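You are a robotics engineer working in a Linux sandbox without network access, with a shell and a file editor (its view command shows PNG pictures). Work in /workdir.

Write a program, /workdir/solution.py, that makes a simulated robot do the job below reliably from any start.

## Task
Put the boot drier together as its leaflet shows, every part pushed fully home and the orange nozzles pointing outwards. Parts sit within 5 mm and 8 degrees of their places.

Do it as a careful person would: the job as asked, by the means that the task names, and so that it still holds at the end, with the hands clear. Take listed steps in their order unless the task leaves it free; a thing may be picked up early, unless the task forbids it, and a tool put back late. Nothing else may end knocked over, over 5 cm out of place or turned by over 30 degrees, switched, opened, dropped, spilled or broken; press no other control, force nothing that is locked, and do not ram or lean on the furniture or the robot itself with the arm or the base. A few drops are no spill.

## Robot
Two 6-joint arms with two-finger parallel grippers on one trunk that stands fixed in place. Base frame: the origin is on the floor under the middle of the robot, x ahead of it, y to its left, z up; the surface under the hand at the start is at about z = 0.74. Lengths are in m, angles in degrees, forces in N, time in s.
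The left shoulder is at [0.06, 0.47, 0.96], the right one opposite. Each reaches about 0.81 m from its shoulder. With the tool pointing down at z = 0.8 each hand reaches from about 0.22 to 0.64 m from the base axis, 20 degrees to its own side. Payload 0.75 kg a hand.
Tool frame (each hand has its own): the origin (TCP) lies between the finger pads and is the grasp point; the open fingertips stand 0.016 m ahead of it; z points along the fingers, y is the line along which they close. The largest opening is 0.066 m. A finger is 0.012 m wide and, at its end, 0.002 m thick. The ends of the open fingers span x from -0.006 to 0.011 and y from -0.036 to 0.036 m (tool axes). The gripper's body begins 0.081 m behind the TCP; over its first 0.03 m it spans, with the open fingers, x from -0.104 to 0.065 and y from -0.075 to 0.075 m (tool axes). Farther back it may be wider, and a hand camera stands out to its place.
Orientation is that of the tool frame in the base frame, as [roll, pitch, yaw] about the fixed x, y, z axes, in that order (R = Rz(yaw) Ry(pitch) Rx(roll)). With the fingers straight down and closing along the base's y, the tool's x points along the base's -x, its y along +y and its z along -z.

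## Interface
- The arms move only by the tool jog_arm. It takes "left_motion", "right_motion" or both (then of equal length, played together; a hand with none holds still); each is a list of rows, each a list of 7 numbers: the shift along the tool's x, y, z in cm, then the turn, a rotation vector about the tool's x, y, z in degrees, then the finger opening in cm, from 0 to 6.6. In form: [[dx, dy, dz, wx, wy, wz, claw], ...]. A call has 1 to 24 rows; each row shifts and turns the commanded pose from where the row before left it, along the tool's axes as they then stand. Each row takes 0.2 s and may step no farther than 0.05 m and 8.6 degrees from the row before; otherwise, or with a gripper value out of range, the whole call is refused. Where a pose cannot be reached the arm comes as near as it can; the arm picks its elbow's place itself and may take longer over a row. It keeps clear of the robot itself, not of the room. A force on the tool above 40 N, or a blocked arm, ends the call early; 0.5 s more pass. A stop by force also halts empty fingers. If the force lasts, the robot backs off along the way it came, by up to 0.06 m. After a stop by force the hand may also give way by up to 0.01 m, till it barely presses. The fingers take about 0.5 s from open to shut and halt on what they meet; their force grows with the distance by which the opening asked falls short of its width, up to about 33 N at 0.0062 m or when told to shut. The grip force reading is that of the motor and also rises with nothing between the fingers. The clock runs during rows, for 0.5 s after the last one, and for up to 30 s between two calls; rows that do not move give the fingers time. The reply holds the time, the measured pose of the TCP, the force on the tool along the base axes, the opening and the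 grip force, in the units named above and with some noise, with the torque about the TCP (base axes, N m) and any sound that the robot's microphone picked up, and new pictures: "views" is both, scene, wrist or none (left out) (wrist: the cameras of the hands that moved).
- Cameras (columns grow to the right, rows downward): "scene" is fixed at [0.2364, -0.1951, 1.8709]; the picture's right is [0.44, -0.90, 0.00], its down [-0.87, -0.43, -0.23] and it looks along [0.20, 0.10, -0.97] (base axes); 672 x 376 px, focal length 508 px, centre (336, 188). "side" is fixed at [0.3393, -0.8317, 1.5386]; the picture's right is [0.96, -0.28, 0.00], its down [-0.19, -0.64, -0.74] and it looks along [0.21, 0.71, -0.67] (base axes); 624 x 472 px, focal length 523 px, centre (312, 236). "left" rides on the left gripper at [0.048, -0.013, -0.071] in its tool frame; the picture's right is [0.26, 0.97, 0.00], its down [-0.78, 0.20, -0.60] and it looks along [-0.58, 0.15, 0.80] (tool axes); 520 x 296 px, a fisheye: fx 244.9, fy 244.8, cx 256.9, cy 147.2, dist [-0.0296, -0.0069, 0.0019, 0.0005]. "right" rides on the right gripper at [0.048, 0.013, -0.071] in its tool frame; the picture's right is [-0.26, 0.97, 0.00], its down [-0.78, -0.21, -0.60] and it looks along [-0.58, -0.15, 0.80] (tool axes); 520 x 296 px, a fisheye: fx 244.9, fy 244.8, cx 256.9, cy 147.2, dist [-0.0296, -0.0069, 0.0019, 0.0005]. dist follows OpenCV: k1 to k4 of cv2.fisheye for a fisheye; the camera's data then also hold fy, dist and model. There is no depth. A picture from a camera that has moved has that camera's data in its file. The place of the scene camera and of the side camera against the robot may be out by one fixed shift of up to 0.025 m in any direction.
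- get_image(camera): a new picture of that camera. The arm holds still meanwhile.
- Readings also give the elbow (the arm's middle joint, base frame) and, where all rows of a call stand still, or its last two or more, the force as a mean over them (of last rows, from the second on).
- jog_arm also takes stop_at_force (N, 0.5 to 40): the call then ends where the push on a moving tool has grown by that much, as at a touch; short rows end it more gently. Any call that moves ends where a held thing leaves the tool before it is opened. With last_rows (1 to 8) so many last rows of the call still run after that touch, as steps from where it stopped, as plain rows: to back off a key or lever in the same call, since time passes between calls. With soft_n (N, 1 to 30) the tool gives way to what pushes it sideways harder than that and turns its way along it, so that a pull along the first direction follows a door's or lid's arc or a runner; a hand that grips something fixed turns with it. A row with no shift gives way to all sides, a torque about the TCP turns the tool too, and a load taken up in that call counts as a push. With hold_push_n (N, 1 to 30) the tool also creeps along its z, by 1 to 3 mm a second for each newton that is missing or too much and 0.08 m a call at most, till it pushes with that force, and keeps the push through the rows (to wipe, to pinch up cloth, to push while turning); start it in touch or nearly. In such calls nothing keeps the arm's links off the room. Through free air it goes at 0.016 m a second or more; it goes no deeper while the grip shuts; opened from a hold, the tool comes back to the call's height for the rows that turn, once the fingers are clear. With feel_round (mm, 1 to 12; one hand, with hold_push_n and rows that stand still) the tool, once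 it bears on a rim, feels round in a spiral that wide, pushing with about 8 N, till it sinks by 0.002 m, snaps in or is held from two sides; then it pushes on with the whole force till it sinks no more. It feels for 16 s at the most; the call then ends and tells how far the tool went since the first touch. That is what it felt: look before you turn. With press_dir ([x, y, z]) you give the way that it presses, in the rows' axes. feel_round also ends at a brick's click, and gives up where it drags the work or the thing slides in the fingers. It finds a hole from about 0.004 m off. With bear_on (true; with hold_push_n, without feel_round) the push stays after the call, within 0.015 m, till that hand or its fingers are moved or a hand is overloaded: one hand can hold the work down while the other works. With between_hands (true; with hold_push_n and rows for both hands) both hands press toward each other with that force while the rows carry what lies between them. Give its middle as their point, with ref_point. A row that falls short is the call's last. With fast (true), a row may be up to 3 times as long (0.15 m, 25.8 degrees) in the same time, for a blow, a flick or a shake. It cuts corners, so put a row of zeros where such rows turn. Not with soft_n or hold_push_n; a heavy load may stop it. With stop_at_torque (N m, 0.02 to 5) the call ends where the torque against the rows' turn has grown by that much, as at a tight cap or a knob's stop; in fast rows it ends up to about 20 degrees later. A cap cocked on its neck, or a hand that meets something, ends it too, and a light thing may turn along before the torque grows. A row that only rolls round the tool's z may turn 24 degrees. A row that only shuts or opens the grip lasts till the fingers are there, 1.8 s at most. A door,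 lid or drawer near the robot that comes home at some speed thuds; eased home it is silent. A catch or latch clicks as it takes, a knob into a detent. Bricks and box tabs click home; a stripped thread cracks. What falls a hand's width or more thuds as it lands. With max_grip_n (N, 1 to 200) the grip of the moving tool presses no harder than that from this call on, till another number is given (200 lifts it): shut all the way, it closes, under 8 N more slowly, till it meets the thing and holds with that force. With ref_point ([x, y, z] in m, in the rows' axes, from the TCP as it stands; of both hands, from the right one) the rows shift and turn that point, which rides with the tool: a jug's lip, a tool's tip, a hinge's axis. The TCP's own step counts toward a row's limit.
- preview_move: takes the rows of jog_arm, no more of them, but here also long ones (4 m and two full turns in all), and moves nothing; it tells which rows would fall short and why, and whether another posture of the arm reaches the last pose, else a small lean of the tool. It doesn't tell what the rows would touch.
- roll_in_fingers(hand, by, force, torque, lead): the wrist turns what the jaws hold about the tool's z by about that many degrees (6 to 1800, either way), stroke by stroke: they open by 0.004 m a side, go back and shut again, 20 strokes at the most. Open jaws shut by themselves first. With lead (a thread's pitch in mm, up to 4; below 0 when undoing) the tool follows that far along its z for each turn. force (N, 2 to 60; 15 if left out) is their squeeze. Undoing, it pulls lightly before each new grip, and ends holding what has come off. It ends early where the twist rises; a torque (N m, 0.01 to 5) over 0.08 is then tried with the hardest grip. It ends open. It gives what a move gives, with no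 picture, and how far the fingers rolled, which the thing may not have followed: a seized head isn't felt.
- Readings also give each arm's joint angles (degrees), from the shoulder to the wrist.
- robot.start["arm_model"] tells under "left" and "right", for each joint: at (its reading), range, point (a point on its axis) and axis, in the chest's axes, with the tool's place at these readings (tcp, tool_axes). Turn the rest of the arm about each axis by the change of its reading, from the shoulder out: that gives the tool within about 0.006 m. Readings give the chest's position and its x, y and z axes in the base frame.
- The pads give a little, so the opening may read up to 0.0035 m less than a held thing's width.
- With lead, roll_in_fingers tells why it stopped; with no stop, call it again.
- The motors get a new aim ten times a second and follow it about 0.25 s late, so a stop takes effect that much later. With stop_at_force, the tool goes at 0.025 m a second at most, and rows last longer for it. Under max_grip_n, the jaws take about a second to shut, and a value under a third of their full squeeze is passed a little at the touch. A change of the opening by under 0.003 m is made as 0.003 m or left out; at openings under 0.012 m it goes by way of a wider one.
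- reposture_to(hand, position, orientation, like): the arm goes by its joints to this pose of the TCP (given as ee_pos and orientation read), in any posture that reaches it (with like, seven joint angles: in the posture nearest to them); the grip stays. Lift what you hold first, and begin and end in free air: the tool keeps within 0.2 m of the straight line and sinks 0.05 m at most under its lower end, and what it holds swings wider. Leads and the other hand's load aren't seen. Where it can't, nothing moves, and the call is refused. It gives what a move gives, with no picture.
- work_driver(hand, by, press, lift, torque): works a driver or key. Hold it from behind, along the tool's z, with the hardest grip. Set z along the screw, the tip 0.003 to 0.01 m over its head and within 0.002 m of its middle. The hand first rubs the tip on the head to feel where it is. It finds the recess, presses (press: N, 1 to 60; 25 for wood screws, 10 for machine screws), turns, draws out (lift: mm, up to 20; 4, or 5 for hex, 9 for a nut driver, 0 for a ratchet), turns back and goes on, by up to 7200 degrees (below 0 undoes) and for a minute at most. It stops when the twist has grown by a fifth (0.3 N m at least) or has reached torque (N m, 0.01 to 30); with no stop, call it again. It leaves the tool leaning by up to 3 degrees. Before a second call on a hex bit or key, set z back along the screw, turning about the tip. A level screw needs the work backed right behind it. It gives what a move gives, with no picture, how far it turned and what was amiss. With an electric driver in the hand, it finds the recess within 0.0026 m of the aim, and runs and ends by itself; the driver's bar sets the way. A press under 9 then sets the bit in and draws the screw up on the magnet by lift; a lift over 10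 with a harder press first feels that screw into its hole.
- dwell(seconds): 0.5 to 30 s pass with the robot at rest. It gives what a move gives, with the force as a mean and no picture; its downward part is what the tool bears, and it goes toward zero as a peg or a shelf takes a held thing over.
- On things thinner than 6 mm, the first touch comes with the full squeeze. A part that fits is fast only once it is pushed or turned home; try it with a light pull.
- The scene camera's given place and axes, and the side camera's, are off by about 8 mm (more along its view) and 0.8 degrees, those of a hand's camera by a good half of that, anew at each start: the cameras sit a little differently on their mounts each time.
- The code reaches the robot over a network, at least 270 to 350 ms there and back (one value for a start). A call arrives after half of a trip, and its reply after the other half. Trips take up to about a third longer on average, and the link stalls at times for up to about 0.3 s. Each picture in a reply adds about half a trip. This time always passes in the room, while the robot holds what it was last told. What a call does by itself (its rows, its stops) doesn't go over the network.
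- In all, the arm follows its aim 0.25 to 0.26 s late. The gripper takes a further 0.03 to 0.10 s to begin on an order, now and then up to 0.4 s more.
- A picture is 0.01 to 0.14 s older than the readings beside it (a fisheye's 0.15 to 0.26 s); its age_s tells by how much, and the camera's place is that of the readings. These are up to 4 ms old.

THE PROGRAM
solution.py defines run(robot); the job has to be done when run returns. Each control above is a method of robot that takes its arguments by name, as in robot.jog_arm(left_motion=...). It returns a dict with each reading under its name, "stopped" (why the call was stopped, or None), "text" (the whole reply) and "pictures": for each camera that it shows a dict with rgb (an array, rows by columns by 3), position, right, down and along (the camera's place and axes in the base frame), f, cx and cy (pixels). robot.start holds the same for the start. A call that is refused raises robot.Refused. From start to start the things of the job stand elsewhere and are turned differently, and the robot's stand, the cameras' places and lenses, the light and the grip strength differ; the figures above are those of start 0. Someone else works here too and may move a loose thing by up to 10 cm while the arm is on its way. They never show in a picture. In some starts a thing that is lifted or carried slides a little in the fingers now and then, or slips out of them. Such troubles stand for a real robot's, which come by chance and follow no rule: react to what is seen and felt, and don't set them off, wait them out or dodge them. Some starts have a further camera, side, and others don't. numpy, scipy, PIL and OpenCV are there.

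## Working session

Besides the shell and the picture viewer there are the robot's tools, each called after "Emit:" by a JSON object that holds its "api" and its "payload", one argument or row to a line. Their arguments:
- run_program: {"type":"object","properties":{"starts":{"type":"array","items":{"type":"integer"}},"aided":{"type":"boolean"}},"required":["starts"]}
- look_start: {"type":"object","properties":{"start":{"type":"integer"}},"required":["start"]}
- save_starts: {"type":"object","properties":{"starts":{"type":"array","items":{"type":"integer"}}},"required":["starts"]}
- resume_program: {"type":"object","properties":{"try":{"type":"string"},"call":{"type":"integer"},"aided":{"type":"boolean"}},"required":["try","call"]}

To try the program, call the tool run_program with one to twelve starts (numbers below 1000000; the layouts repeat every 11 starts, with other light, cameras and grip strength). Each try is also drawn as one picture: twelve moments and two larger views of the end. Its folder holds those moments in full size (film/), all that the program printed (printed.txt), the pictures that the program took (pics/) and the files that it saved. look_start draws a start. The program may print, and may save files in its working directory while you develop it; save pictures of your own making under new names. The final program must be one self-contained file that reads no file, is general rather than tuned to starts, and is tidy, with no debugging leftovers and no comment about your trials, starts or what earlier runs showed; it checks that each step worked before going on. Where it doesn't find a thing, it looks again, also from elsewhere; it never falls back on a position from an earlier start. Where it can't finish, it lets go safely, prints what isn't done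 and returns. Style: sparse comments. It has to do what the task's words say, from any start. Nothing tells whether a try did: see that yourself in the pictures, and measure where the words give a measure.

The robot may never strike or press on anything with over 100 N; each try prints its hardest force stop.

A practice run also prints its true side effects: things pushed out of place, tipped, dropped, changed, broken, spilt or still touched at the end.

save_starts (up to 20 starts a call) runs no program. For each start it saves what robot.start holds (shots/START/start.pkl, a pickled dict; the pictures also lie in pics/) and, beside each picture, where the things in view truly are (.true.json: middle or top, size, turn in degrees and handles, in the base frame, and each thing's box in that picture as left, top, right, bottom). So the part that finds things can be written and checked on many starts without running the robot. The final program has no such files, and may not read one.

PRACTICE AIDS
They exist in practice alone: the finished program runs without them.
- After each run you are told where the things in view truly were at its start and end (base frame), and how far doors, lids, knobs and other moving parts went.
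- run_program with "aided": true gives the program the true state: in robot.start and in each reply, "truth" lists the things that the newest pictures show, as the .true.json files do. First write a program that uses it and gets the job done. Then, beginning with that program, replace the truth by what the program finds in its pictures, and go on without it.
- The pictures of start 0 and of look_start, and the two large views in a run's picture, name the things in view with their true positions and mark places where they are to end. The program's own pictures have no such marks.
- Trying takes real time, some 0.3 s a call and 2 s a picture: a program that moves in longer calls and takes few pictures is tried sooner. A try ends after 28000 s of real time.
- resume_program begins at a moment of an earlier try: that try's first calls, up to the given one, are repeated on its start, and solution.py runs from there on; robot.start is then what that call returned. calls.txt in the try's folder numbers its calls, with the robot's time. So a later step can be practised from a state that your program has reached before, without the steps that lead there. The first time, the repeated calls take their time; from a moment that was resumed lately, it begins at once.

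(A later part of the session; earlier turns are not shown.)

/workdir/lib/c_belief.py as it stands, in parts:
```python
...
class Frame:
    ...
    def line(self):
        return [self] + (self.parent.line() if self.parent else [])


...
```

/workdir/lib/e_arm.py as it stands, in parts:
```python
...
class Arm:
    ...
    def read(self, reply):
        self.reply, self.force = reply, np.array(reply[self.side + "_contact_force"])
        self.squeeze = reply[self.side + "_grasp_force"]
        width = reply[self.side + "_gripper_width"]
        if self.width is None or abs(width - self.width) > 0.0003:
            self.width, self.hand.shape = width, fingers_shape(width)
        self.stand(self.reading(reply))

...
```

```bash
cd /workdir && cat lib/b_shapes.py lib/e_arm.py
```

```text
from a_geometry import *

# ---------------------------------------------------------------- shapes, built in mm

DARK, LIGHT, ORANGE, TEAL, GREEN = range(5)
BASE_TOP, SPIGOT, LONG, SHORT = 55.0, 19.5, 158.0, 88.0


def ring(a, b, r, z, x=0.0, y=0.0):
    """Corners of a rounded rectangle, a by b."""
    t = np.radians(np.add.outer([0, 90, 180, 270], [0, 30, 60, 90] if r > 0 else [45]))
    c = np.array([[1, 1], [-1, 1], [-1, -1], [1, -1]])[:, None] * [a / 2 - r, b / 2 - r]
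    p = (c + r * np.stack([np.cos(t), np.sin(t)], -1)).reshape(-1, 2) + [x, y]
    return np.c_[p, np.full(len(p), z)]


def upright(width, low, high, x, y):
    return np.array([[x + s * width / 2, y, z] for s, z in ((-1, low), (1, low), (1, high), (-1, high))])


class Shape:
    """Convex solids, with points along their edges and along the borders of their marks."""

    def __init__(self, tone, step=3.0):
        self.tone, self.step, self.solids, self.boxes, self.corners, self.rows = tone, step, [], [], [], []

    def edge(self, a, b, n1, n2, out, tone):
        length = np.linalg.norm(b - a)
        n = max(1, int(round(length / self.step)))
        for t in (np.arange(n) + 0.5) / n:
            self.rows.append([*(a + (b - a) * t) / 1000, *unit(b - a), *n1, *n2, *out, tone, length / n / 1000])

    def solid(self, *rings, edges=True):
        V = np.vstack(rings).astype(float)
        hull = ConvexHull(V)
        planes = hull.equations[np.unique(hull.equations.round(4), axis=0, return_index=True)[1]]
        self.solids.append((planes[:, :3], planes[:, 3] / 1000))
        self.boxes.append(np.array([V.max(0) + V.min(0), V.max(0) - V.min(0)]) / 2000)
        self.corners.append(V / 1000)
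        for i, (corners, neighbours) in enumerate(zip(hull.simplices, hull.neighbors)):
            for k, j in enumerate(neighbours):
                n1, n2 = hull.equations[i, :3], hull.equations[j, :3]
                if edges and j > i and n1 @ n2 < 0.99999:
                    self.edge(V[corners[k - 1]], V[corners[k - 2]], n1, n2, n1 + n2, self.tone)
        return self

    def mark(self, V, normal, tone=DARK, sides=None, inward=False):
        for k in range(len(V)) if sides is None else sides:
            a, b = V[k], V[(k + 1) % len(V)]
            out = unit(np.cross(b - a, normal))
            self.edge(a, b, normal, normal, out * np.sign(out @ (a - V.mean(0))) * (-1 if inward else 1), tone)
        return self

    def spigot(self, x, y, z):
        top = z + SPIGOT
        self.solid(ring(34.5, 26.5, 3, z, x, y), ring(34.5, 26.5, 3, top - 2, x, y), ring(30.5, 22.5, 2, top, x, y))
        for at, width in ((-12.4, 4.2), (-6, 3.5), (0, 3.5), (6, 3.5), (12.4, 4.2)):
            self.mark(ring(width, 21, 0, top - 1.4, x + at, y), Z)
        return self

    def done(self):
        A = np.array(self.rows).reshape(-1, 17)
        self.P, self.D, self.N1, self.N2, self.out = (A[:, i:i + 3] for i in range(0, 15, 3))
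        self.tones, self.length = A[:, 15].astype(int), A[:, 16]
        self.flat, self.V = np.all(self.N1 == self.N2, axis=1), np.vstack(self.corners)
        self.middle = np.average([b[0] for b in self.boxes], 0, [b[1].prod() for b in self.boxes])
        return self


def base_shape():
    S = Shape(LIGHT, 4.0).solid(ring(240, 150, 8, 3), ring(240, 150, 8, BASE_TOP - 4), ring(232, 142, 6, BASE_TOP),
                                ring(234, 144, 6, 0))
    for x in (-70, 70):
        S.spigot(x, -40, BASE_TOP).spigot(x, 40, BASE_TOP)
    return S.mark(ring(14.5, 70.4, 0, BASE_TOP), Z).mark(upright(201, 12, 41.5, 0, -75), -Y).done()


def pipe_shape(height):
    return Shape(DARK).solid(ring(42, 34, 5, 0), ring(42, 34, 5, height - SPIGOT)).spigot(0, 0, height - SPIGOT).done()


def paddle_shape():
    R = [ring(*r) for r in ((42, 34, 5, 0), (42, 34, 5, 23), (53.5, 16, 5, 41), (54.2, 15.5, 5, 71),
                            (45.5, 13.5, 5, 82), (23, 8.5, 3, 88))]
    S = Shape(TEAL).solid(*R[:2]).solid(*R[1:3]).solid(*R[2:])
    for side in (-1, 1):
        for x in (-15, -5, 5, 15):
            S.mark(upright(2.6, 46, 70, x, side * 8), side * Y, sides=(1, 3))
    return S.done()


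def nozzle_shape():
    def section(outer, inner, width, r=4.5, rim=0.0):
        a, b = np.array([outer[0], 0, outer[1]]), np.array([inner[0], 0, inner[1]])
        p = ring(np.linalg.norm(b - a) - 2 * rim, width - 2 * rim, r, 0)
        return (a + b) / 2 + p[:, :1] * unit(b - a) + p[:, 1:2] * Y

    mouth = ((38.5, 77.5), (49, 54), 31.5)
    R = [ring(42, 34, 4.5, 0), ring(42, 34, 4.5, 23), section((-17, 43), (20.5, 30), 34), section((-5, 58), (24, 39.5), 36),
         section((12.5, 69), (30, 44), 35), section(*mouth)]
    S = Shape(ORANGE)
    for a, b in zip(R, R[1:]):
        S.solid(a, b)
    return S.mark(section(*mouth, 0, 2.5), unit(np.array([23.5, 0, 10.5]))).done()


def filter_shape():
    S = Shape(GREEN, 2.5).solid(ring(14, 70, 1.5, 0), ring(14, 70, 1.5, 38.5), ring(11.5, 67.5, 1, 40))
    S.solid(ring(11.7, 36, 2, 40), ring(11.7, 36, 2, 57.5), ring(7.7, 32, 1, 60))
    for side in (-1, 1):
        S.mark(upright(58, 6, 35.5, 0, side * 7)[:, [1, 0, 2]], side * X, GREEN, inward=True)
    return S.done()


def tray_shape(a, b, height):
    return Shape(LIGHT, 6.0).solid(ring(a, b, 12, 0), ring(a, b, 12, height)).done()


def fingers_shape(width):
    S = Shape(DARK, 2.0)
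    for side in (-1, 1):
        place = lambda points: (np.array(points) + Y * width * 500) * [1, side, 1]
        S.solid(place([(x, y, 16) for x in (-3.1, 6.9) for y in (0, 2.25)]),
                place([(18.6, 24.7, -40), (18.6, 26, -40), (-27.7, 6.8, -56), (-27.7, 33.5, -56), (18.6, 8, -56), (18.6, 26, -56)]))
        S.solid(place([(17.4 + 9 * np.cos(a), y, -49.8 + 9 * np.sin(a)) for a in np.arange(18) * np.pi / 9 for y in (8, 26)]))
        S.solid(place([(x, y, z) for x in (-16, 18) for y in (7, 27) for z in (-57, -85)]), edges=False)
    return S.done()


def block_shape(*boxes):
    """Boxes (x from, x to, y from, y to, z from, z to) that hide things or stand in the way."""
    S = Shape(DARK)
    for b in boxes:
        S.solid([(x, y, z) for x in b[:2] for y in b[2:4] for z in b[4:]], edges=False)
    return S.done()


class Solid:
    def __init__(self, T, shape):
        self.T, self.shape = T, shape


def cast(origin, rays, bodies):
    """Distance, body number and tone of the first solid that each ray meets."""
    far, who = np.full(len(rays), np.inf), np.full(len(rays), -1)
    for k, body in enumerate(bodies):
        o, D = (origin - body.T[:3, 3]) @ body.T[:3, :3], rays @ body.T[:3, :3]
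        for (N, d), (middle, half) in zip(body.shape.solids, body.shape.boxes):
            along = D @ (middle - o)
            i = np.flatnonzero((middle - o) @ (middle - o) - np.maximum(along, 0) ** 2 < half @ half)
            if len(i):
                slope = D[i] @ N.T
                s = -(N @ o + d) / np.where(np.abs(slope) < 1e-9, 1e-9, slope)
                enter = np.where(slope < -1e-9, s, -np.inf).max(1)
                leave = np.where(slope >= -1e-9, s, np.inf).min(1)
                hit = (enter < leave) & (enter > 0) & (enter < far[i])
                far[i[hit]], who[i[hit]] = enter[hit], k
    return far, who, np.array([b.shape.tone for b in bodies] + [-1])[who]


def distance(points, bodies):
    """How far points are from the nearest of these bodies, at the least, and up to 0.1 m."""
    far = np.full(points.shape[:-1], 0.1)
    for body in bodies:
        P = (points - body.T[:3, 3]) @ body.T[:3, :3]
        near = np.all((P > body.shape.V.min(0) - 0.1) & (P < body.shape.V.max(0) + 0.1), axis=-1)
        P = P[near]
        for (N, d), (middle, half) in zip(body.shape.solids, body.shape.boxes) if len(P) else ():
            outside = np.linalg.norm(np.maximum(np.abs(P - middle) - half, 0), axis=-1)
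            close = outside < 0.04
            outside[close] = np.maximum((P[close] @ N.T + d).max(-1), outside[close] - (outside[close] == 0))
            far[near] = np.minimum(far[near], outside)
    return far
from d_vision import *
from dev import trace, record  # dev

# ---------------------------------------------------------------- arms

SIDES, OPEN, EMPTY = ("left", "right"), 0.066, 0.004
DOWN, PAD = np.diag([-1.0, 1, -1, 1]), 0.008 * Z
TOUCH = 8.5  # N upward, more than the joints' friction feigns
# Per joint, in degrees: how far the command stands from the reading by weight (sag), and by friction (play).
SAG_AND_PLAY = np.array([(0, 0.2), (-0.9, 0.55), (-0.6, 0.4), (0, 0.13), (0, 0.13), (0, 0.3)])
STIFFNESS = np.array([5, 5, 5, 1, 1, 0.5])  # N m per degree
FLEX = spread(1.2, 0.3)
FAST, SLOW, CREEP = 0.035, 0.01, 0.002  # m per row
# Balls (x, y, z, radius) round a finger and round the rest of the hand.
FINGER = np.array([(2, 1, 13, 4), (1.5, 3, 5, 6.5), (0.5, 6, -6, 9), (-1, 10, -20, 13), (8, 16, -38, 13), (-10, 16, -38, 13),
                   (14, 19, -55, 15), (-15, 19, -55, 15), (0, 21, -76, 22)]) / 1000
HAND = np.array([(0, y, -98, 23) for y in (-55, -28, 0, 28, 55)]
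                + [(52, 0, -80, 22), (32, 0, -105, 18), (-82, 0, -105, 30), (-48, 0, -118, 22),
                   (0, 0, -130, 38), (0, 0, -165, 35), (0, 0, -200, 42)]) / 1000
HAND_SHAPE = block_shape((-22, 22, -72, 72, -118, -81), (-104, -58, -23, 23, -128, -83), (-60, 0, -16, 16, -135, -100),
                         (-32, 32, -36, 36, -235, -115))
LINK_SHAPE = block_shape((-32, 32, -38, 38, -35, 300))


def hand_balls(T, width):
    """Centres and radii of balls round the fingers and the hand, for several poses."""
    aside = np.multiply.outer(np.ones(len(T)) * width / 2, Y)
    C = [apply(T @ shift(side * aside), FINGER[:, :3] * [1, side, 1]) for side in (1, -1)]
    return np.concatenate([*C, apply(T, HAND[:, :3])], 1), np.r_[FINGER[:, 3], FINGER[:, 3], HAND[:, 3]]


class Arm:
    """One arm: its readings, its command, and what is believed of its true pose."""

    def __init__(self, robot, side, belief):
        self.robot, self.side, self.belief = robot, side, belief
        self.chain = Chain(robot.start, side)
        self.root = belief.add(Frame(None, shift(self.chain.shoulder)), spread(3, 0.5))
        self.joints = belief.add(Joints(self.root, self.chain), np.diag([1.3, 1.3, 1.3, 2.6, 2.6, 2.6]) ** 2)
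        self.hand = belief.add(Frame(self.joints, np.eye(4)), FLEX)
        self.mount = inv(self.reading(robot.start)) @ camera_pose(robot.start["pictures"][side])
        self.eye = belief.add(Frame(self.hand, self.mount), spread(4.5, 0.5))
        self.opening, self.width, self.held, self.adrift = OPEN, None, None, True
        self.sag, self.play = SAG_AND_PLAY.T.copy()
        self.unsure = np.array([np.diag([0.3, play / 2]) ** 2 for play in self.play])
        self.read(robot.start)
        self.aim = self.q + self.sag

    @property
    def q(self):
        return self.joints.q

    def reading(self, reply):
        R = Rotation.from_euler("xyz", reply[self.side + "_orientation"], degrees=True).as_matrix()
        return pose(R, reply[self.side + "_ee_pos"])

    def stand(self, T):
        """Takes in a reading of the tool's pose."""
        q = self.chain.solve(shift(-self.chain.shoulder) @ T)[0]
        keep = np.exp(-np.linalg.norm((q - self.q) * [1, 1, 1, 0.5, 0.5, 0.3]) / 30)
        self.joints.q = q
        self.hand.value = small(gap(np.eye(4), self.hand.value) * keep)
        self.belief.loosen(self.hand, FLEX * (1 - keep ** 2), keep)
        self.belief.refresh()

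    def read(self, reply):
        self.reply, self.force = reply, np.array(reply[self.side + "_contact_force"])
        self.squeeze = reply[self.side + "_grasp_force"]
        width = reply[self.side + "_gripper_width"]
        if self.width is None or abs(width - self.width) > 0.0003:
            self.width, self.hand.shape = width, fingers_shape(width)
        self.stand(self.reading(reply))

    def tool(self, q):
        return self.root.T @ self.chain.tool(q + self.joints.value) @ self.hand.value

    def solve(self, T):
        """Readings that bring the tool to these true poses, and how much room they leave (below 0: none)."""
        q, left = self.chain.solve(inv(self.root.T) @ T @ inv(self.hand.value))
        bent = q[..., 4] - 14
        q = q - self.joints.value
        free = np.minimum(q - self.chain.limits[:, 0], self.chain.limits[:, 1] - q).min(-1) - 5
        return q, np.minimum((left - 0.005) / 0.025, np.minimum(free, bent) / 15)

    def balls(self, q, width=None):
        """Centres and radii of balls round the fingers, the hand and the forearm."""
        _, fore, _, T = (self.root.T @ link for link in self.chain.links(np.atleast_2d(q) + self.joints.value))
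        C, r = hand_balls(T @ self.hand.value, self.opening if width is None else width)
        return np.concatenate([C, apply(fore, np.outer([0, 0.06, 0.12, 0.18, 0.24], Z))], 1), np.r_[r, [0.045] * 5]

    def solids(self, q=None):
        upper, fore, _, T = (self.root.T @ link for link in self.chain.links((self.q if q is None else q) + self.joints.value))
        return [Solid(upper, LINK_SHAPE), Solid(fore, LINK_SHAPE), Solid(T, HAND_SHAPE), Solid(T, self.hand.shape)]

    def rows(self, aims):
        poses = self.chain.tool(np.array([self.aim, *aims]))
        steps = [gap(A, B) for A, B in zip(poses, poses[1:])]
        return [[*map(float, d[:3] * 100), *map(float, np.degrees(d[3:])), self.opening * 100] for d in steps]

    def jog(self, rows, **options):
        self.read(self.robot.jog_arm(**{self.side + "_motion": rows}, views="none", **options))
        if self.reply["stopped"]:
            self.aim, self.adrift = self.q + self.sag, True
        return not self.reply["stopped"] and not (self.held and self.width < EMPTY)

    def rest(self, n=1):
        return [[0.0] * 6 + [self.opening * 100]] * n

    def drive(self, aims, pace=FAST):
        """Takes the command through these joint angles. False if the arm was stopped."""
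        fine = [self.aim]
        for aim in aims:
            line = self.chain.tool(np.linspace(fine[-1], aim, 9))
            moves = np.array([gap(A, B) for A, B in zip(line, line[1:])]).reshape(8, 2, 3)
            n = (np.linalg.norm(moves, axis=2) / [pace, 3.6 * pace]).max() * 8
            fine += list(np.linspace(fine[-1], aim, int(n) + 2)[1:])
        for k in range(1, len(fine), 23):
            rows = self.rows(fine[k:k + 23])
            self.aim = fine[k:k + 23][-1]
            if not self.jog(rows + self.rest()):
                return False
            record(self)  # dev
        return True

    def aims(self, path):
        """Commands for a path of readings, with the play taken up beforehand."""
        aims, slack = [], self.aim - self.q - self.sag
        for a, b in zip([self.q, *path], path):
            before, slack = slack, np.where(np.abs(b - a) > 0.015, self.play * np.sign(b - a), slack)
            aims += [a + self.sag + slack] * bool(np.abs(slack - before).max() > 0.3) + [b + self.sag + slack]
        return aims

    def follow(self, path, pace=FAST):
        """Goes through these readings in free air, and learns sag and play from where it ends."""
        began, aims = self.q, self.aims(path)
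        if not self.drive(aims, pace) or self.force[2] > TOUCH:
            return False
        if np.abs(self.q - path[-1]).max() > 4:
            trace("OFF", self.q - path[-1], "q", self.q, self.reply[self.side + "_joint angles"])  # dev
            self.aim, self.adrift = self.q + self.sag, True
            return False
        way, load = np.sign(aims[-1] - path[-1] - self.sag), self.aim - self.q
        self.unsure[:, 0, 0] += (0.03 + min(0.012 * np.linalg.norm(self.q - began), 0.25)) ** 2
        for j in range(6):
            pushed = (load[j] - self.sag[j]) * way[j] > self.play[j]
            if abs(self.q[j] - began[j]) > 0.2 and abs(path[-1][j] - began[j]) > 0.015 or pushed:
                h = np.array([1, way[j]])
                gain = self.unsure[j] @ h / (h @ self.unsure[j] @ h + 0.06 ** 2)
                step = gain * np.clip(load[j] - self.sag[j] - self.play[j] * way[j], -1.2, 1.2)
                self.sag[j], self.play[j] = self.sag[j] + step[0], np.clip(self.play[j] + step[1], 0.03, 1.1)
                self.unsure[j] -= np.outer(gain, h @ self.unsure[j])
        trace("off", self.q - path[-1], "q", self.q, self.reply[self.side + "_joint angles"], level=1 + (np.abs(self.q - path[-1]).max() < 1))  # dev
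        return True

    def slide(self, T, pace=SLOW):
        """Goes straight to a true pose."""
        return self.follow(self.solve(between(self.hand.T, T, 0.02))[0], pace)

    def push(self, T, force, point, pace):
        """Goes toward a true pose in touch with something, bending the joints' springs for a force at a point."""
        J = adjoint(shift(-point) @ self.hand.T) @ self.joints.rates()
        path, bent = self.solve(between(self.hand.T, T, 0.02))[0], np.degrees(force @ J[:3]) / STIFFNESS
        if not force.any():
            return self.drive(self.aims(path), pace)
        return self.drive(path + self.sag + bent + self.play * np.clip((path[-1] - self.q) / 0.2, -1, 1), pace)

    def trim(self, T, point, tolerance):
        """A small step toward a pose, judged at a point, that spares the heavy joints a change of direction."""
        A = adjoint(shift(-point) @ self.hand.T) / tolerance[:, None]
        e, J = A @ gap(self.hand.T, T), A @ self.joints.rates()
        best = (np.inf, None)
        for mask in range(8):
            free = [j for j in range(6) if not mask >> j & 1]
            step = np.zeros(6)
            step[free] = np.linalg.solve(J[:, free].T @ J[:, free] + 0.5 * np.eye(len(free)), J[:, free].T @ e)
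            crossing = np.abs(self.play * np.sign(step) - (self.aim - self.q - self.sag))[free]
            cost = np.sum((e - J @ step) ** 2) + np.sum(((0.03 + 0.15 * crossing) * np.linalg.norm(J[:, free], axis=0)) ** 2)
            best = min(best, (cost, mask, step))
        return self.follow([self.q + best[2]], CREEP)

    def miss(self, T, point):
        """What is left to go to a pose, at a point and along the world's axes."""
        return adjoint(shift(-point) @ self.hand.T) @ gap(self.hand.T, T)

    def settle(self, T, point, tolerance, tries=3):
        for _ in range(tries):
            miss = self.miss(T, point)
            if np.all(np.abs(miss) < tolerance):
                break
            far = np.linalg.norm(miss[:3]) > 0.012 or np.linalg.norm(miss[3:]) > 0.07
            if not (self.slide(T) if far else self.trim(T, point, tolerance)):
                return False
        return True

    def relax(self):
        """Takes the command back to where the arm stands."""
        return self.drive([self.q + self.sag], SLOW)

    def anchor(self):
        """Sets the command anew, in free air, after something has shifted it."""
        aim = self.q + self.sag
        T = shift(self.chain.shoulder) @ self.chain.tool(aim)
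        try:
            self.read(self.robot.reposture_to(
                hand=self.side, position=T[:3, 3].tolist(), like=np.insert(aim, 2, 0).tolist(),
                orientation=Rotation.from_matrix(T[:3, :3]).as_euler("xyz", degrees=True).tolist()))
            self.aim, self.adrift = aim, False
        except self.robot.Refused:
            pass

    def grip(self, opening):
        self.opening = opening
        return self.jog(self.rest(3))
```

```bash
cd /workdir && cat tmp/tr.sh; cat tmp/ev.py; ls runs/024_start37 runs/024_start37/ck | head -80; tmp/tr.sh 024 37 20 100 'off|probe|track|facing|refit' | cut -c1-220
```

```text
#!/bin/bash
# tr.sh RUN START FROM TO [pattern to drop]
awk -F'[][]' -v a=$3 -v b=$4 '$2>=a && $2<=b' /workdir/runs/$1_start$2/trace.txt | grep -Ev "${5:- off }" | sed -E 's/ +/ /g; s/\[ /[/g' | cut -c1-${W:-170}
"""Short digest of runs: python tmp/ev.py RUN"""
import sys,glob,re
for d in sorted(glob.glob(f'/workdir/runs/{sys.argv[1]}_start*'),key=lambda d:int(d.split('start')[1])):
    L=open(d+'/trace.txt').read().split('\n'); out=[]; cur=''
    for l in L:
        m=re.match(r'\[(\d+)\] +(\S+) ?(.*)',l)
        if not m:
            if 'Error' in l or 'Trouble:' in l: out.append('EXC '+l[:100])
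            continue
        n,k,r=m.groups()
        if k=='haul': out.append('h')
        elif k=='FETCH': out.append(f"\n   {n}:{r.split()[0][:3]}"+re.search(r' (\S+) (left|right)',r).group(0)[:-3].rstrip('ie'))
        elif k=='blocked': out.append('B') if 1 else ('BLK'+re.search(r'\[(.*?)\]',r).group(1).split().__getitem__(slice(0,3)).__repr__().replace("'",''))
        elif k=='SEATED': out.append('ok'+re.search(r' (\d) \[',r).group(1)+' z'+re.search(r'\[(.*?)\]',r).group(1).split()[2])
        elif k in('TROUBLE','forget','NOT','SET','OFF','DROP','CHECK'): out.append(f'{n}:{k} {r[:70 if k!="CHECK" else 0]}')
        elif k=='refit' and 'JUMP' in r: out.append(f'{n}:J{r[:3]}'+r.split('JUMP')[1])
        elif k=='facing' and r.startswith('-'): out.append(f'{n}:FLIP')
        elif k=='>>' and 'force' in r: out.append(f'{n}:FSTOP')
    s=' '.join(out)
    s=re.sub(r'\n   (\d+:\w+ \S+ \w+ ok[1-9] z\S+) (?=\n|$)',r'| \1 ',s+' ')
    print(d.split('/')[-1],L[-2].split()[0],s)
runs/024_start37:
calls.txt
ck
dbg
film.png
loads.pkl
printed.txt
solution.py
trace.txt

runs/024_start37/ck:
0.pkl
112.pkl
134.pkl
142.pkl
157.pkl
177.pkl
189.pkl
199.pkl
21.pkl
215.pkl
227.pkl
235.pkl
249.pkl
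262.pkl
275.pkl
282.pkl
293.pkl
306.pkl
316.pkl
318.pkl
322.pkl
339.pkl
351.pkl
353.pkl
355.pkl
357.pkl
359.pkl
362.pkl
364.pkl
366.pkl
368.pkl
371.pkl
373.pkl
375.pkl
377.pkl
379.pkl
40.pkl
58.pkl
76.pkl
94.pkl
98.pkl
[21] PARTS bas5(0.611,0.126,0.740,-89,0) noz5(0.531,-0.102,0.743,-92,0) lon1(0.598,0.332,0.743,80,0) noz2(0.633,-0.259,0.742,75,0) fil4(0.629,-0.175,0.742,88,0) lon1(0.61
[21] base left [-0.146 0.31 -0. 0. -0.001 0.035]
[21] haul left [-0.07 -0.043 0.076] [0. 0.342 -0.94 ] [1. 0. 0.] 3
[27] grasp miss [0.908 0.711 -0.506 0.666 -1.472 5.586]
[28] gripped base 0.0349 0.0345 30.0
[30] hauled [12. -16. 0. -3. 5. -56.] crept [-5. 0. 1. -1. -10. 20.] [15.4 -6.3 -0.3] 0.0353 9.9
[32] hauled [17. -24. 0. -6. 5. -90.] crept [-6. 0. 0. -9. -14. 41.] [15.1 -1.3 0.3] 0.0356 13.6
[34] hauled [18. -28. 0. -7. 7. -135.] crept [-8. 0. -0. -19. -18. 75.] [13.7 -1.3 -0.3] 0.0364 17.0
[36] hauled [14. -26. 0. -9. 6. -137.] crept [-8. 0. -1. -33. -21. 73.] [-0.8 11.4 2.4] 0.036 20.7
[40] base left [-0.158 0.177 -0.001 0.005 -0.003 0.153]
[40] haul left [0.07 0.037 0.076] [0. 0.342 -0.94 ] [1. 0. 0.] 3
[47] grasp miss [-1.331 0.372 0.953 6.345 -3.518 0.284]
[48] gripped base 0.0349 0.0345 30.0
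[50] hauled [9. -14. 0. 6. -5. 5.] crept [-4. 0. 0. 1. 7. -11.] [16. -9.1 -0.2] 0.0353 11.0
[52] hauled [14. -21. 0. 5. -5. 21.] crept [-8. 0. -1. 12. 4. -33.] [13.9 -5. -0.8] 0.0356 15.1
[54] hauled [14. -25. 0. 7. -4. 48.] crept [-13. 1. -3. 21. -3. -62.] [13.8 -3.1 -0.6] 0.0356 19.1
[58] base left [-0.166 0.067 -0. -0.004 0.003 -0.01 ]
[58] haul left [-0.07 0.043 0.076] [0. -0.342 -0.94 ] [-1. 0. 0.] 2
[65] grasp miss [0.546 -0.968 -0.568 -0.446 -2.168 -0.752]
[66] gripped base 0.0349 0.0345 30.0
[68] hauled [8. -17. 0. 3. 8. -67.] crept [3. -0. 3. -17. 8. 14.] [15.9 -1.4 -3.2] 0.0353 10.8
[70] hauled [4. -18. 0. 6. 8. -124.] crept [6. -1. 4. -49. 25. 71.] [13.1 1.8 -5.7] 0.036 13.2
[72] hauled [-4. -18. 0. 5. 7. -91.] crept [6. -0. 4. -15. -2. 60.] [1.7 6.5 -9.6] 0.0356 13.7
[76] base left [-0.158 0.015 -0. -0.006 -0.005 0.095]
[76] haul left [-0.073 0.04 0.076] [0.342 0. -0.94 ] [0. 1. 0.] 3
[83] grasp miss [0.203 1.476 -0.403 0.119 -7.515 2.095]
[84] gripped base 0.027 0.0265 30.5
[86] hauled [15. -15. 0. -3. -3. -28.] crept [-2. 1. 2. -0. 2. -8.] [-3.8 18.7 7.2] 0.0274 13.8
[88] hauled [16. -18. 0. -1. -3. -32.] crept [-5. 1. 3. 0. 2. -4.] [1. 17.1 0.8] 0.0274 20.5
[90] hauled [15. -15. 0. 1. 0. -35.] crept [-8. 1. 4. -1. -8. -4.] [-1.4 16.3 1.3] 0.0274 22.0
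[94] forget paddle [0.442 -0.124 0.742]
[94] base left [-0.01 0.008 -0.001 -0. 0.002 0.03 ]
[94] FETCH filter 8.4 right [0.629 -0.173 0.742] 0 [0. -0.643 -0.766] 0.0255
[97] forget paddle [0.544 -0.241 0.742]
[98] FETCH filter 11.4 right [0.631 -0.189 0.742] 0 [0. -0.342 -0.94 ] 0.0255
```

```bash
cd /workdir && cat lib/dev.py; cat tmp/lay.py; ls shots; ls shots/4 shots/4/* ; python -c "
import json,glob
f=sorted(glob.glob('shots/4/**/*.true.json',recursive=True)); print(f)
print(open(f[-1]).read()[:3000])"
```

```text
"""Development aids; stripped from the final program."""
import os, pickle, time, numpy as np, cv2, sys
np.set_printoptions(suppress=True, linewidth=220, precision=3, legacy='1.25')
LEVEL = 1
STATE = dict(n=0, calls=0, t0=time.time(), draw=True, truth={}, pic=None, cam=None, log=[], record=False)
NAMES = {'base':'boot drier base','filter':'charcoal filter','nozzle':'boot nozzle','paddle':'glove paddle','long pipe':'long pipe','short pipe':'short pipe'}
OFF = {'boot drier base': (0, 0.004, 0.0372), 'boot nozzle': (-0.014, 0, 0.0387)}
def trace(*a, level=1):
    if level <= LEVEL:
        if STATE.get('file'):
            with open('trace.txt', 'a') as f: print(f"[{STATE['calls']}]", *a, file=f)
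        else: print(f"[{STATE['calls']}]", *a, flush=True)
def guarded(f, robot):
    STATE['file'] = True
    try: f(Spy(robot))
    except Exception:
        import traceback; t = traceback.format_exc(); trace(t[-1500:]); print('EXC', t.strip().split('\n')[-1])
    pickle.dump(STATE['log'], open('loads.pkl', 'wb'))
class Spy:
    def __init__(s, robot): s._r = robot; s.start = robot.start; s.Refused = robot.Refused; s.note(robot.start)
    def note(s, r):
        if r.get('truth'): STATE['truth'] = r['truth']
    def __getattr__(s, name):
        f = getattr(s._r, name)
        def call(**k):
            STATE['calls'] += 1
            r = f(**k); s.note(r)
            odd = [l for l in r.get('text', '').split('\n') if not l.startswith(('left', 'right', 'chest', 'time_s', 'stop'))]
            if name != 'get_image' and (odd or r.get('stopped')): trace('   >>', name, r.get('stopped'), odd)
            if STATE['record']: STATE['log'].append((name, k, r))
            return r
        return call
def record(arm):
    STATE['log'].append((STATE['calls'], arm.side, arm.aim.copy(), arm.q.copy(), arm.force, np.array(arm.reply[arm.side + '_ft_torque']), arm.reply['stopped']))
def true_pose(t):
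    from a_geometry import shift, turn, Y, Z
    T = shift(np.array(t['centre'])) @ turn(Z, t['yaw'])
    o = OFF.get(t['name'], (0, 0, t['size'][2] / 2)); return T @ shift(np.array([o[0], o[1], -o[2]]))
def report(job):
    from a_geometry import heading, lean
    out = []
    for p in job.world.parts:
        s = f"{p.kind.name[:3]}{p.sightings}({p.T[0,3]:.3f},{p.T[1,3]:.3f},{p.T[2,3]:.3f},{heading(p.T[:,0]):.0f},{lean(p.T):.0f})"
        ts = [t for t in STATE['truth'] if t['name'] == NAMES[p.kind.name] and 'size' in t]
        if ts:
            t = min(ts, key=lambda t: np.linalg.norm(true_pose(t)[:3, 3] - p.T[:3, 3])); T = true_pose(t); e = (p.T[:3, 3] - T[:3, 3]) * 1000
            if np.linalg.norm(e) < 45: s += f"e[{e[0]:.0f} {e[1]:.0f} {e[2]:.0f} y{(heading(p.T[:,0]) - t['yaw'] + 90) % 180 - 90:.0f} t{t['tilt']}]"
        out.append(s)
    trace('PARTS', ' '.join(out), f"{time.time() - STATE['t0']:.0f}s cpu {time.process_time():.0f}s")
def _ids():
    import f_world as w
    return {**{k.name: k for k in w.KINDS}, **{k.name + ' shape': k.shape for k in w.KINDS}}
def checkpoint(job):
    ids = {id(v): k for k, v in _ids().items()}; ids[id(job.world.robot)] = 'robot'
    class P(pickle.Pickler):
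        def persistent_id(s, o): return ids.get(id(o))
    os.makedirs('ck', exist_ok=True)
    with open(f"ck/{STATE['calls']}.pkl", 'wb') as f: P(f).dump((job, STATE['n'], STATE['calls']))
    trace('checkpoint', level=2)
def restore(path, robot):
    ids = _ids(); ids['robot'] = robot
    class U(pickle.Unpickler):
        def persistent_load(s, k): return ids[k]
    job, STATE['n'], STATE['calls'] = U(open(path, 'rb')).load()
    return job
def snap(world, a, picture=None):
    from d_vision import outline, edges_near
    if picture is not None:
        STATE['n'] += 1; STATE['pic'] = picture; STATE['cam'] = a
        trace('pic', STATE['n'], a, level=2); return
    if not STATE['draw']: return
    view = a; s = 2
    im = cv2.resize(np.asarray(STATE['pic']['rgb'])[:, :, ::-1], None, fx=s, fy=s, interpolation=cv2.INTER_CUBIC)
    sc = world.screens(view)
    for b in world.parts:
        i, U, n, w = outline(view, b, sc)
        if not len(i): continue
        at, pw = edges_near(view, U, n, b.shape.tones[i], 3)
        for u, o in zip(U, (pw * np.exp(-0.5 * at ** 2)).max(1) > 0.4):
            cv2.circle(im, tuple(np.round(((u + 0.5) * s - 0.5) * 16).astype(int)), 12, (0, 255, 0) if o else (0, 0, 255), -1, cv2.LINE_AA, 4)
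    cv2.putText(im, f"{STATE['calls']} {STATE['cam']}", (5, 28), 0, 1, (0, 255, 255), 2)
    os.makedirs('dbg', exist_ok=True); cv2.imwrite(f"dbg/{STATE['calls']:03d}.jpg", im)
def truth_of(p):
    ts = [t for t in STATE['truth'] if t['name'] == NAMES[p.kind.name] and 'size' in t]
    if not ts: return ''
    t = min(ts, key=lambda t: np.linalg.norm(true_pose(t)[:3, 3] - p.T[:3, 3]))
    return f"true {true_pose(t)[:3, 3].round(4)} y{t['yaw']} t{t['tilt']} est {p.T[:3, 3].round(4)}"
import sys,json,glob; sys.path[:0]=['/workdir/src','/workdir']
import numpy as np, cv2, pickle
from vision import *
from tools import mont
ims=[]
L={}
for k in range(20):
    s=pickle.load(open(f'shots/{k}/start.pkl','rb'))
    th={}
    for f in glob.glob(f'shots/{k}/pics/*.true.json'):
        d=json.load(open(f))
        for t in (d if isinstance(d,list) else d['things']): th[t['name'],tuple(t.get('centre',t.get('top',[0])))]=t
    L[k]=list(th.values())
    if k>=12: continue
    v=View(s['pictures']['scene'])
    xs=np.arange(0.95,0.1,-0.002); ys=np.arange(0.7,-0.7,-0.002)
    Y,X=np.meshgrid(ys,xs); U=v.project(np.stack([X,Y,X*0+0.74],-1)).astype(np.float32)
    im=cv2.remap(v.rgb,U[...,0],U[...,1],cv2.INTER_LINEAR).astype(np.uint8)[:,:,::-1].copy()
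    for x in np.arange(0.2,0.95,0.1): cv2.line(im,(0,int((0.95-x)/0.002)),(700,int((0.95-x)/0.002)),(0,0,255),1) if abs(x-0.7)<0.01 or abs(x-0.2)<0.01 else None
    cv2.line(im,(350,0),(350,425),(0,0,255),1)
    cv2.putText(im,str(k),(5,30),0,1,(0,255,255),2); ims.append(im)
pickle.dump(L,open('tmp/layouts.pkl','wb'))
mont(ims,'tmp/a.png',3,0.9)
for k in range(11):
    print(k,[(t['name'][:6],*[round(c,3) for c in t['centre'][:2]],t.get('yaw')) for t in L[k] if 'tray' in t['name'] or 'base' in t['name'] or 'size' not in t])
0
1
10
11
12
13
14
15
16
17
18
19
2
3
4
5
6
7
8
9
shots/4/start.pkl

shots/4:
pics
start.pkl

shots/4/pics:
000_left.json
000_left.png
000_left.true.json
000_right.json
000_right.png
000_right.true.json
000_scene.json
000_scene.png
000_scene.true.json
000_side.json
000_side.png
000_side.true.json
['shots/4/pics/000_left.true.json', 'shots/4/pics/000_right.true.json', 'shots/4/pics/000_scene.true.json', 'shots/4/pics/000_side.true.json']
{"time_s": 0.0, "things": [{"name": "boot drier base", "centre": [0.598, 0.129, 0.777], "size": [0.24, 0.158, 0.075], "yaw": -88.0, "tilt": 0, "foot_top_z": [0.74, 0.815], "box": [258, 204, 357, 300]}, {"name": "long pipe", "centre": [0.602, 0.423, 0.823], "size": [0.042, 0.034, 0.158], "yaw": -99.0, "tilt": 0, "foot_top_z": [0.744, 0.902], "box": [255, 130, 271, 190]}, {"name": "short pipe", "centre": [0.513, 0.437, 0.788], "size": [0.042, 0.034, 0.088], "yaw": -99.0, "tilt": 0, "foot_top_z": [0.744, 0.832], "box": [222, 158, 237, 195]}, {"name": "boot nozzle", "centre": [0.524, -0.111, 0.783], "size": [0.07, 0.036, 0.077], "yaw": -91.0, "tilt": 0, "foot_top_z": [0.744, 0.821], "box": [299, 316, 326, 347]}, {"name": "glove paddle", "centre": [0.439, -0.113, 0.788], "size": [0.054, 0.034, 0.088], "yaw": -91.0, "tilt":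 0, "foot_top_z": [0.744, 0.832], "box": [262, 321, 284, 366]}, {"name": "long pipe", "centre": [0.588, 0.334, 0.823], "size": [0.042, 0.034, 0.158], "yaw": -99.0, "tilt": 0, "foot_top_z": [0.744, 0.902], "box": [260, 151, 279, 212]}, {"name": "short pipe", "centre": [0.499, 0.348, 0.788], "size": [0.042, 0.034, 0.088], "yaw": -99.0, "tilt": 0, "foot_top_z": [0.744, 0.832], "box": [226, 179, 243, 217]}, {"name": "boot nozzle", "centre": [0.631, -0.241, 0.783], "size": [0.07, 0.036, 0.077], "yaw": 75.0, "tilt": 0, "foot_top_z": [0.744, 0.821], "box": [378, 341, 401, 392]}, {"name": "glove paddle", "centre": [0.539, -0.236, 0.788], "size": [0.054, 0.034, 0.088], "yaw": -117.0, "tilt": 0, "foot_top_z": [0.744, 0.832], "box": [334, 353, 353, 399]}, {"name": "charcoal filter", "centre": [0.623, -0.169, 0.774], "size": [0.014, 0.07, 0.06], "yaw": -91.0, "tilt": 0, "foot_top_z": [0.744, 0.804], "box": [351, 327, 387, 357]}, {"name": "pipe tray", "centre": [0.55, 0.386, 0.746], "size": [0.19, 0.19, 0.012], "yaw": -99.0, "tilt": 0, "foot_top_z": [0.74, 0.752], "box": [210, 170, 292, 227]}, {"name": "nozzle tray", "centre": [0.533, -0.167, 0.748], "size": [0.23, 0.29, 0.016], "yaw": -91.0, "tilt": 0, "foot_top_z": [0.74, 0.756], "box": [242, 302, 417, 433]}]}
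```

```bash
cd /workdir && cat > tmp/lay2.py <<'E'
import sys,json,glob,pickle; sys.path[:0]=['/workdir']
import numpy as np, cv2
L=pickle.load(open('tmp/layouts.pkl','rb'))
ims=[]
def px(p): return (int((0.62-p[1])*420),int((0.8-p[0])*420))
def rect(im,c,s,yaw,col,th=1):
    a=np.radians(yaw); R=np.array([[np.cos(a),-np.sin(a)],[np.sin(a),np.cos(a)]])
    P=np.array([[1,1],[-1,1],[-1,-1],[1,-1]])*np.array(s[:2])/2@R.T+c[:2]
    cv2.polylines(im,[np.array([px(p) for p in P])],True,col,th); return P
for k in range(12):
    im=np.full((290,521,3),255,np.uint8); out=[]
    for t in L[k]:
        if 'size' not in t: continue
        col={'boot nozzle':(0,128,255),'glove paddle':(160,160,0),'charcoal filter':(0,160,0)}.get(t['name'],(0,0,0))
        P=rect(im,t['centre'],t['size'],t['yaw'],col)
        if 'tray' in t['name']: out.append((t['name'][:4],t['centre'][:2],t['yaw'],P[np.argsort(P[:,0])[:2]].round(3).tolist()))
        if 'base' in t['name']: out.append((t['centre'][:2],t['yaw']))
    rect(im,(0.298,-0.015),(0.24,0.15),-91,(0,0,255))
    cv2.line(im,px((0.175,0.7)),px((0.175,-0.7)),(255,0,0),1)
    cv2.putText(im,str(k),(5,30),0,1,(0,0,0),2); cv2.rectangle(im,(0,0),(520,289),(128,128,128)); ims.append(im); print(k,out)
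cv2.imwrite('tmp/a.png',np.vstack([np.hstack(ims[i:i+3]) for i in range(0,12,3)]))
E
python tmp/lay2.py
```

```text
0 [([0.587, 0.042], -83.0), ('nozz', [0.542, -0.283], -84.0, [[0.386, -0.184], [0.41, -0.413]]), ('pipe', [0.538, 0.289], -89.0, [[0.441, 0.382], [0.445, 0.192]])]
1 [([0.588, 0.067], -95.0)]
2 [([0.594, 0.043], -98.0), ('nozz', [0.537, -0.262], -98.0, [[0.377, -0.356], [0.409, -0.128]])]
3 [([0.579, 0.128], -90.0), ('pipe', [0.555, 0.369], -93.0, [[0.455, 0.279], [0.465, 0.469]])]
4 [([0.598, 0.129], -88.0), ('pipe', [0.55, 0.386], -99.0, [[0.441, 0.307], [0.471, 0.495]]), ('nozz', [0.533, -0.167], -91.0, [[0.386, -0.279], [0.39, -0.049]])]
5 [([0.58, -0.015], -95.0), ('pipe', [0.554, 0.278], -94.0, [[0.453, 0.19], [0.466, 0.379]])]
6 [([0.584, 0.104], -84.0)]
7 [([0.582, 0.045], -88.0), ('pipe', [0.544, 0.335], -98.0, [[0.437, 0.254], [0.463, 0.442]])]
8 [([0.582, -0.062], -84.0)]
9 [([0.599, 0.036], -76.0), ('pipe', [0.54, 0.317], -90.0, [[0.445, 0.222], [0.445, 0.412]])]
10 [([0.601, 0.133], -94.0), ('pipe', [0.553, 0.442], -99.0, [[0.444, 0.363], [0.474, 0.551]])]
11 [([0.587, 0.042], -83.0), ('pipe', [0.538, 0.289], -89.0, [[0.441, 0.382], [0.445, 0.192]])]
```

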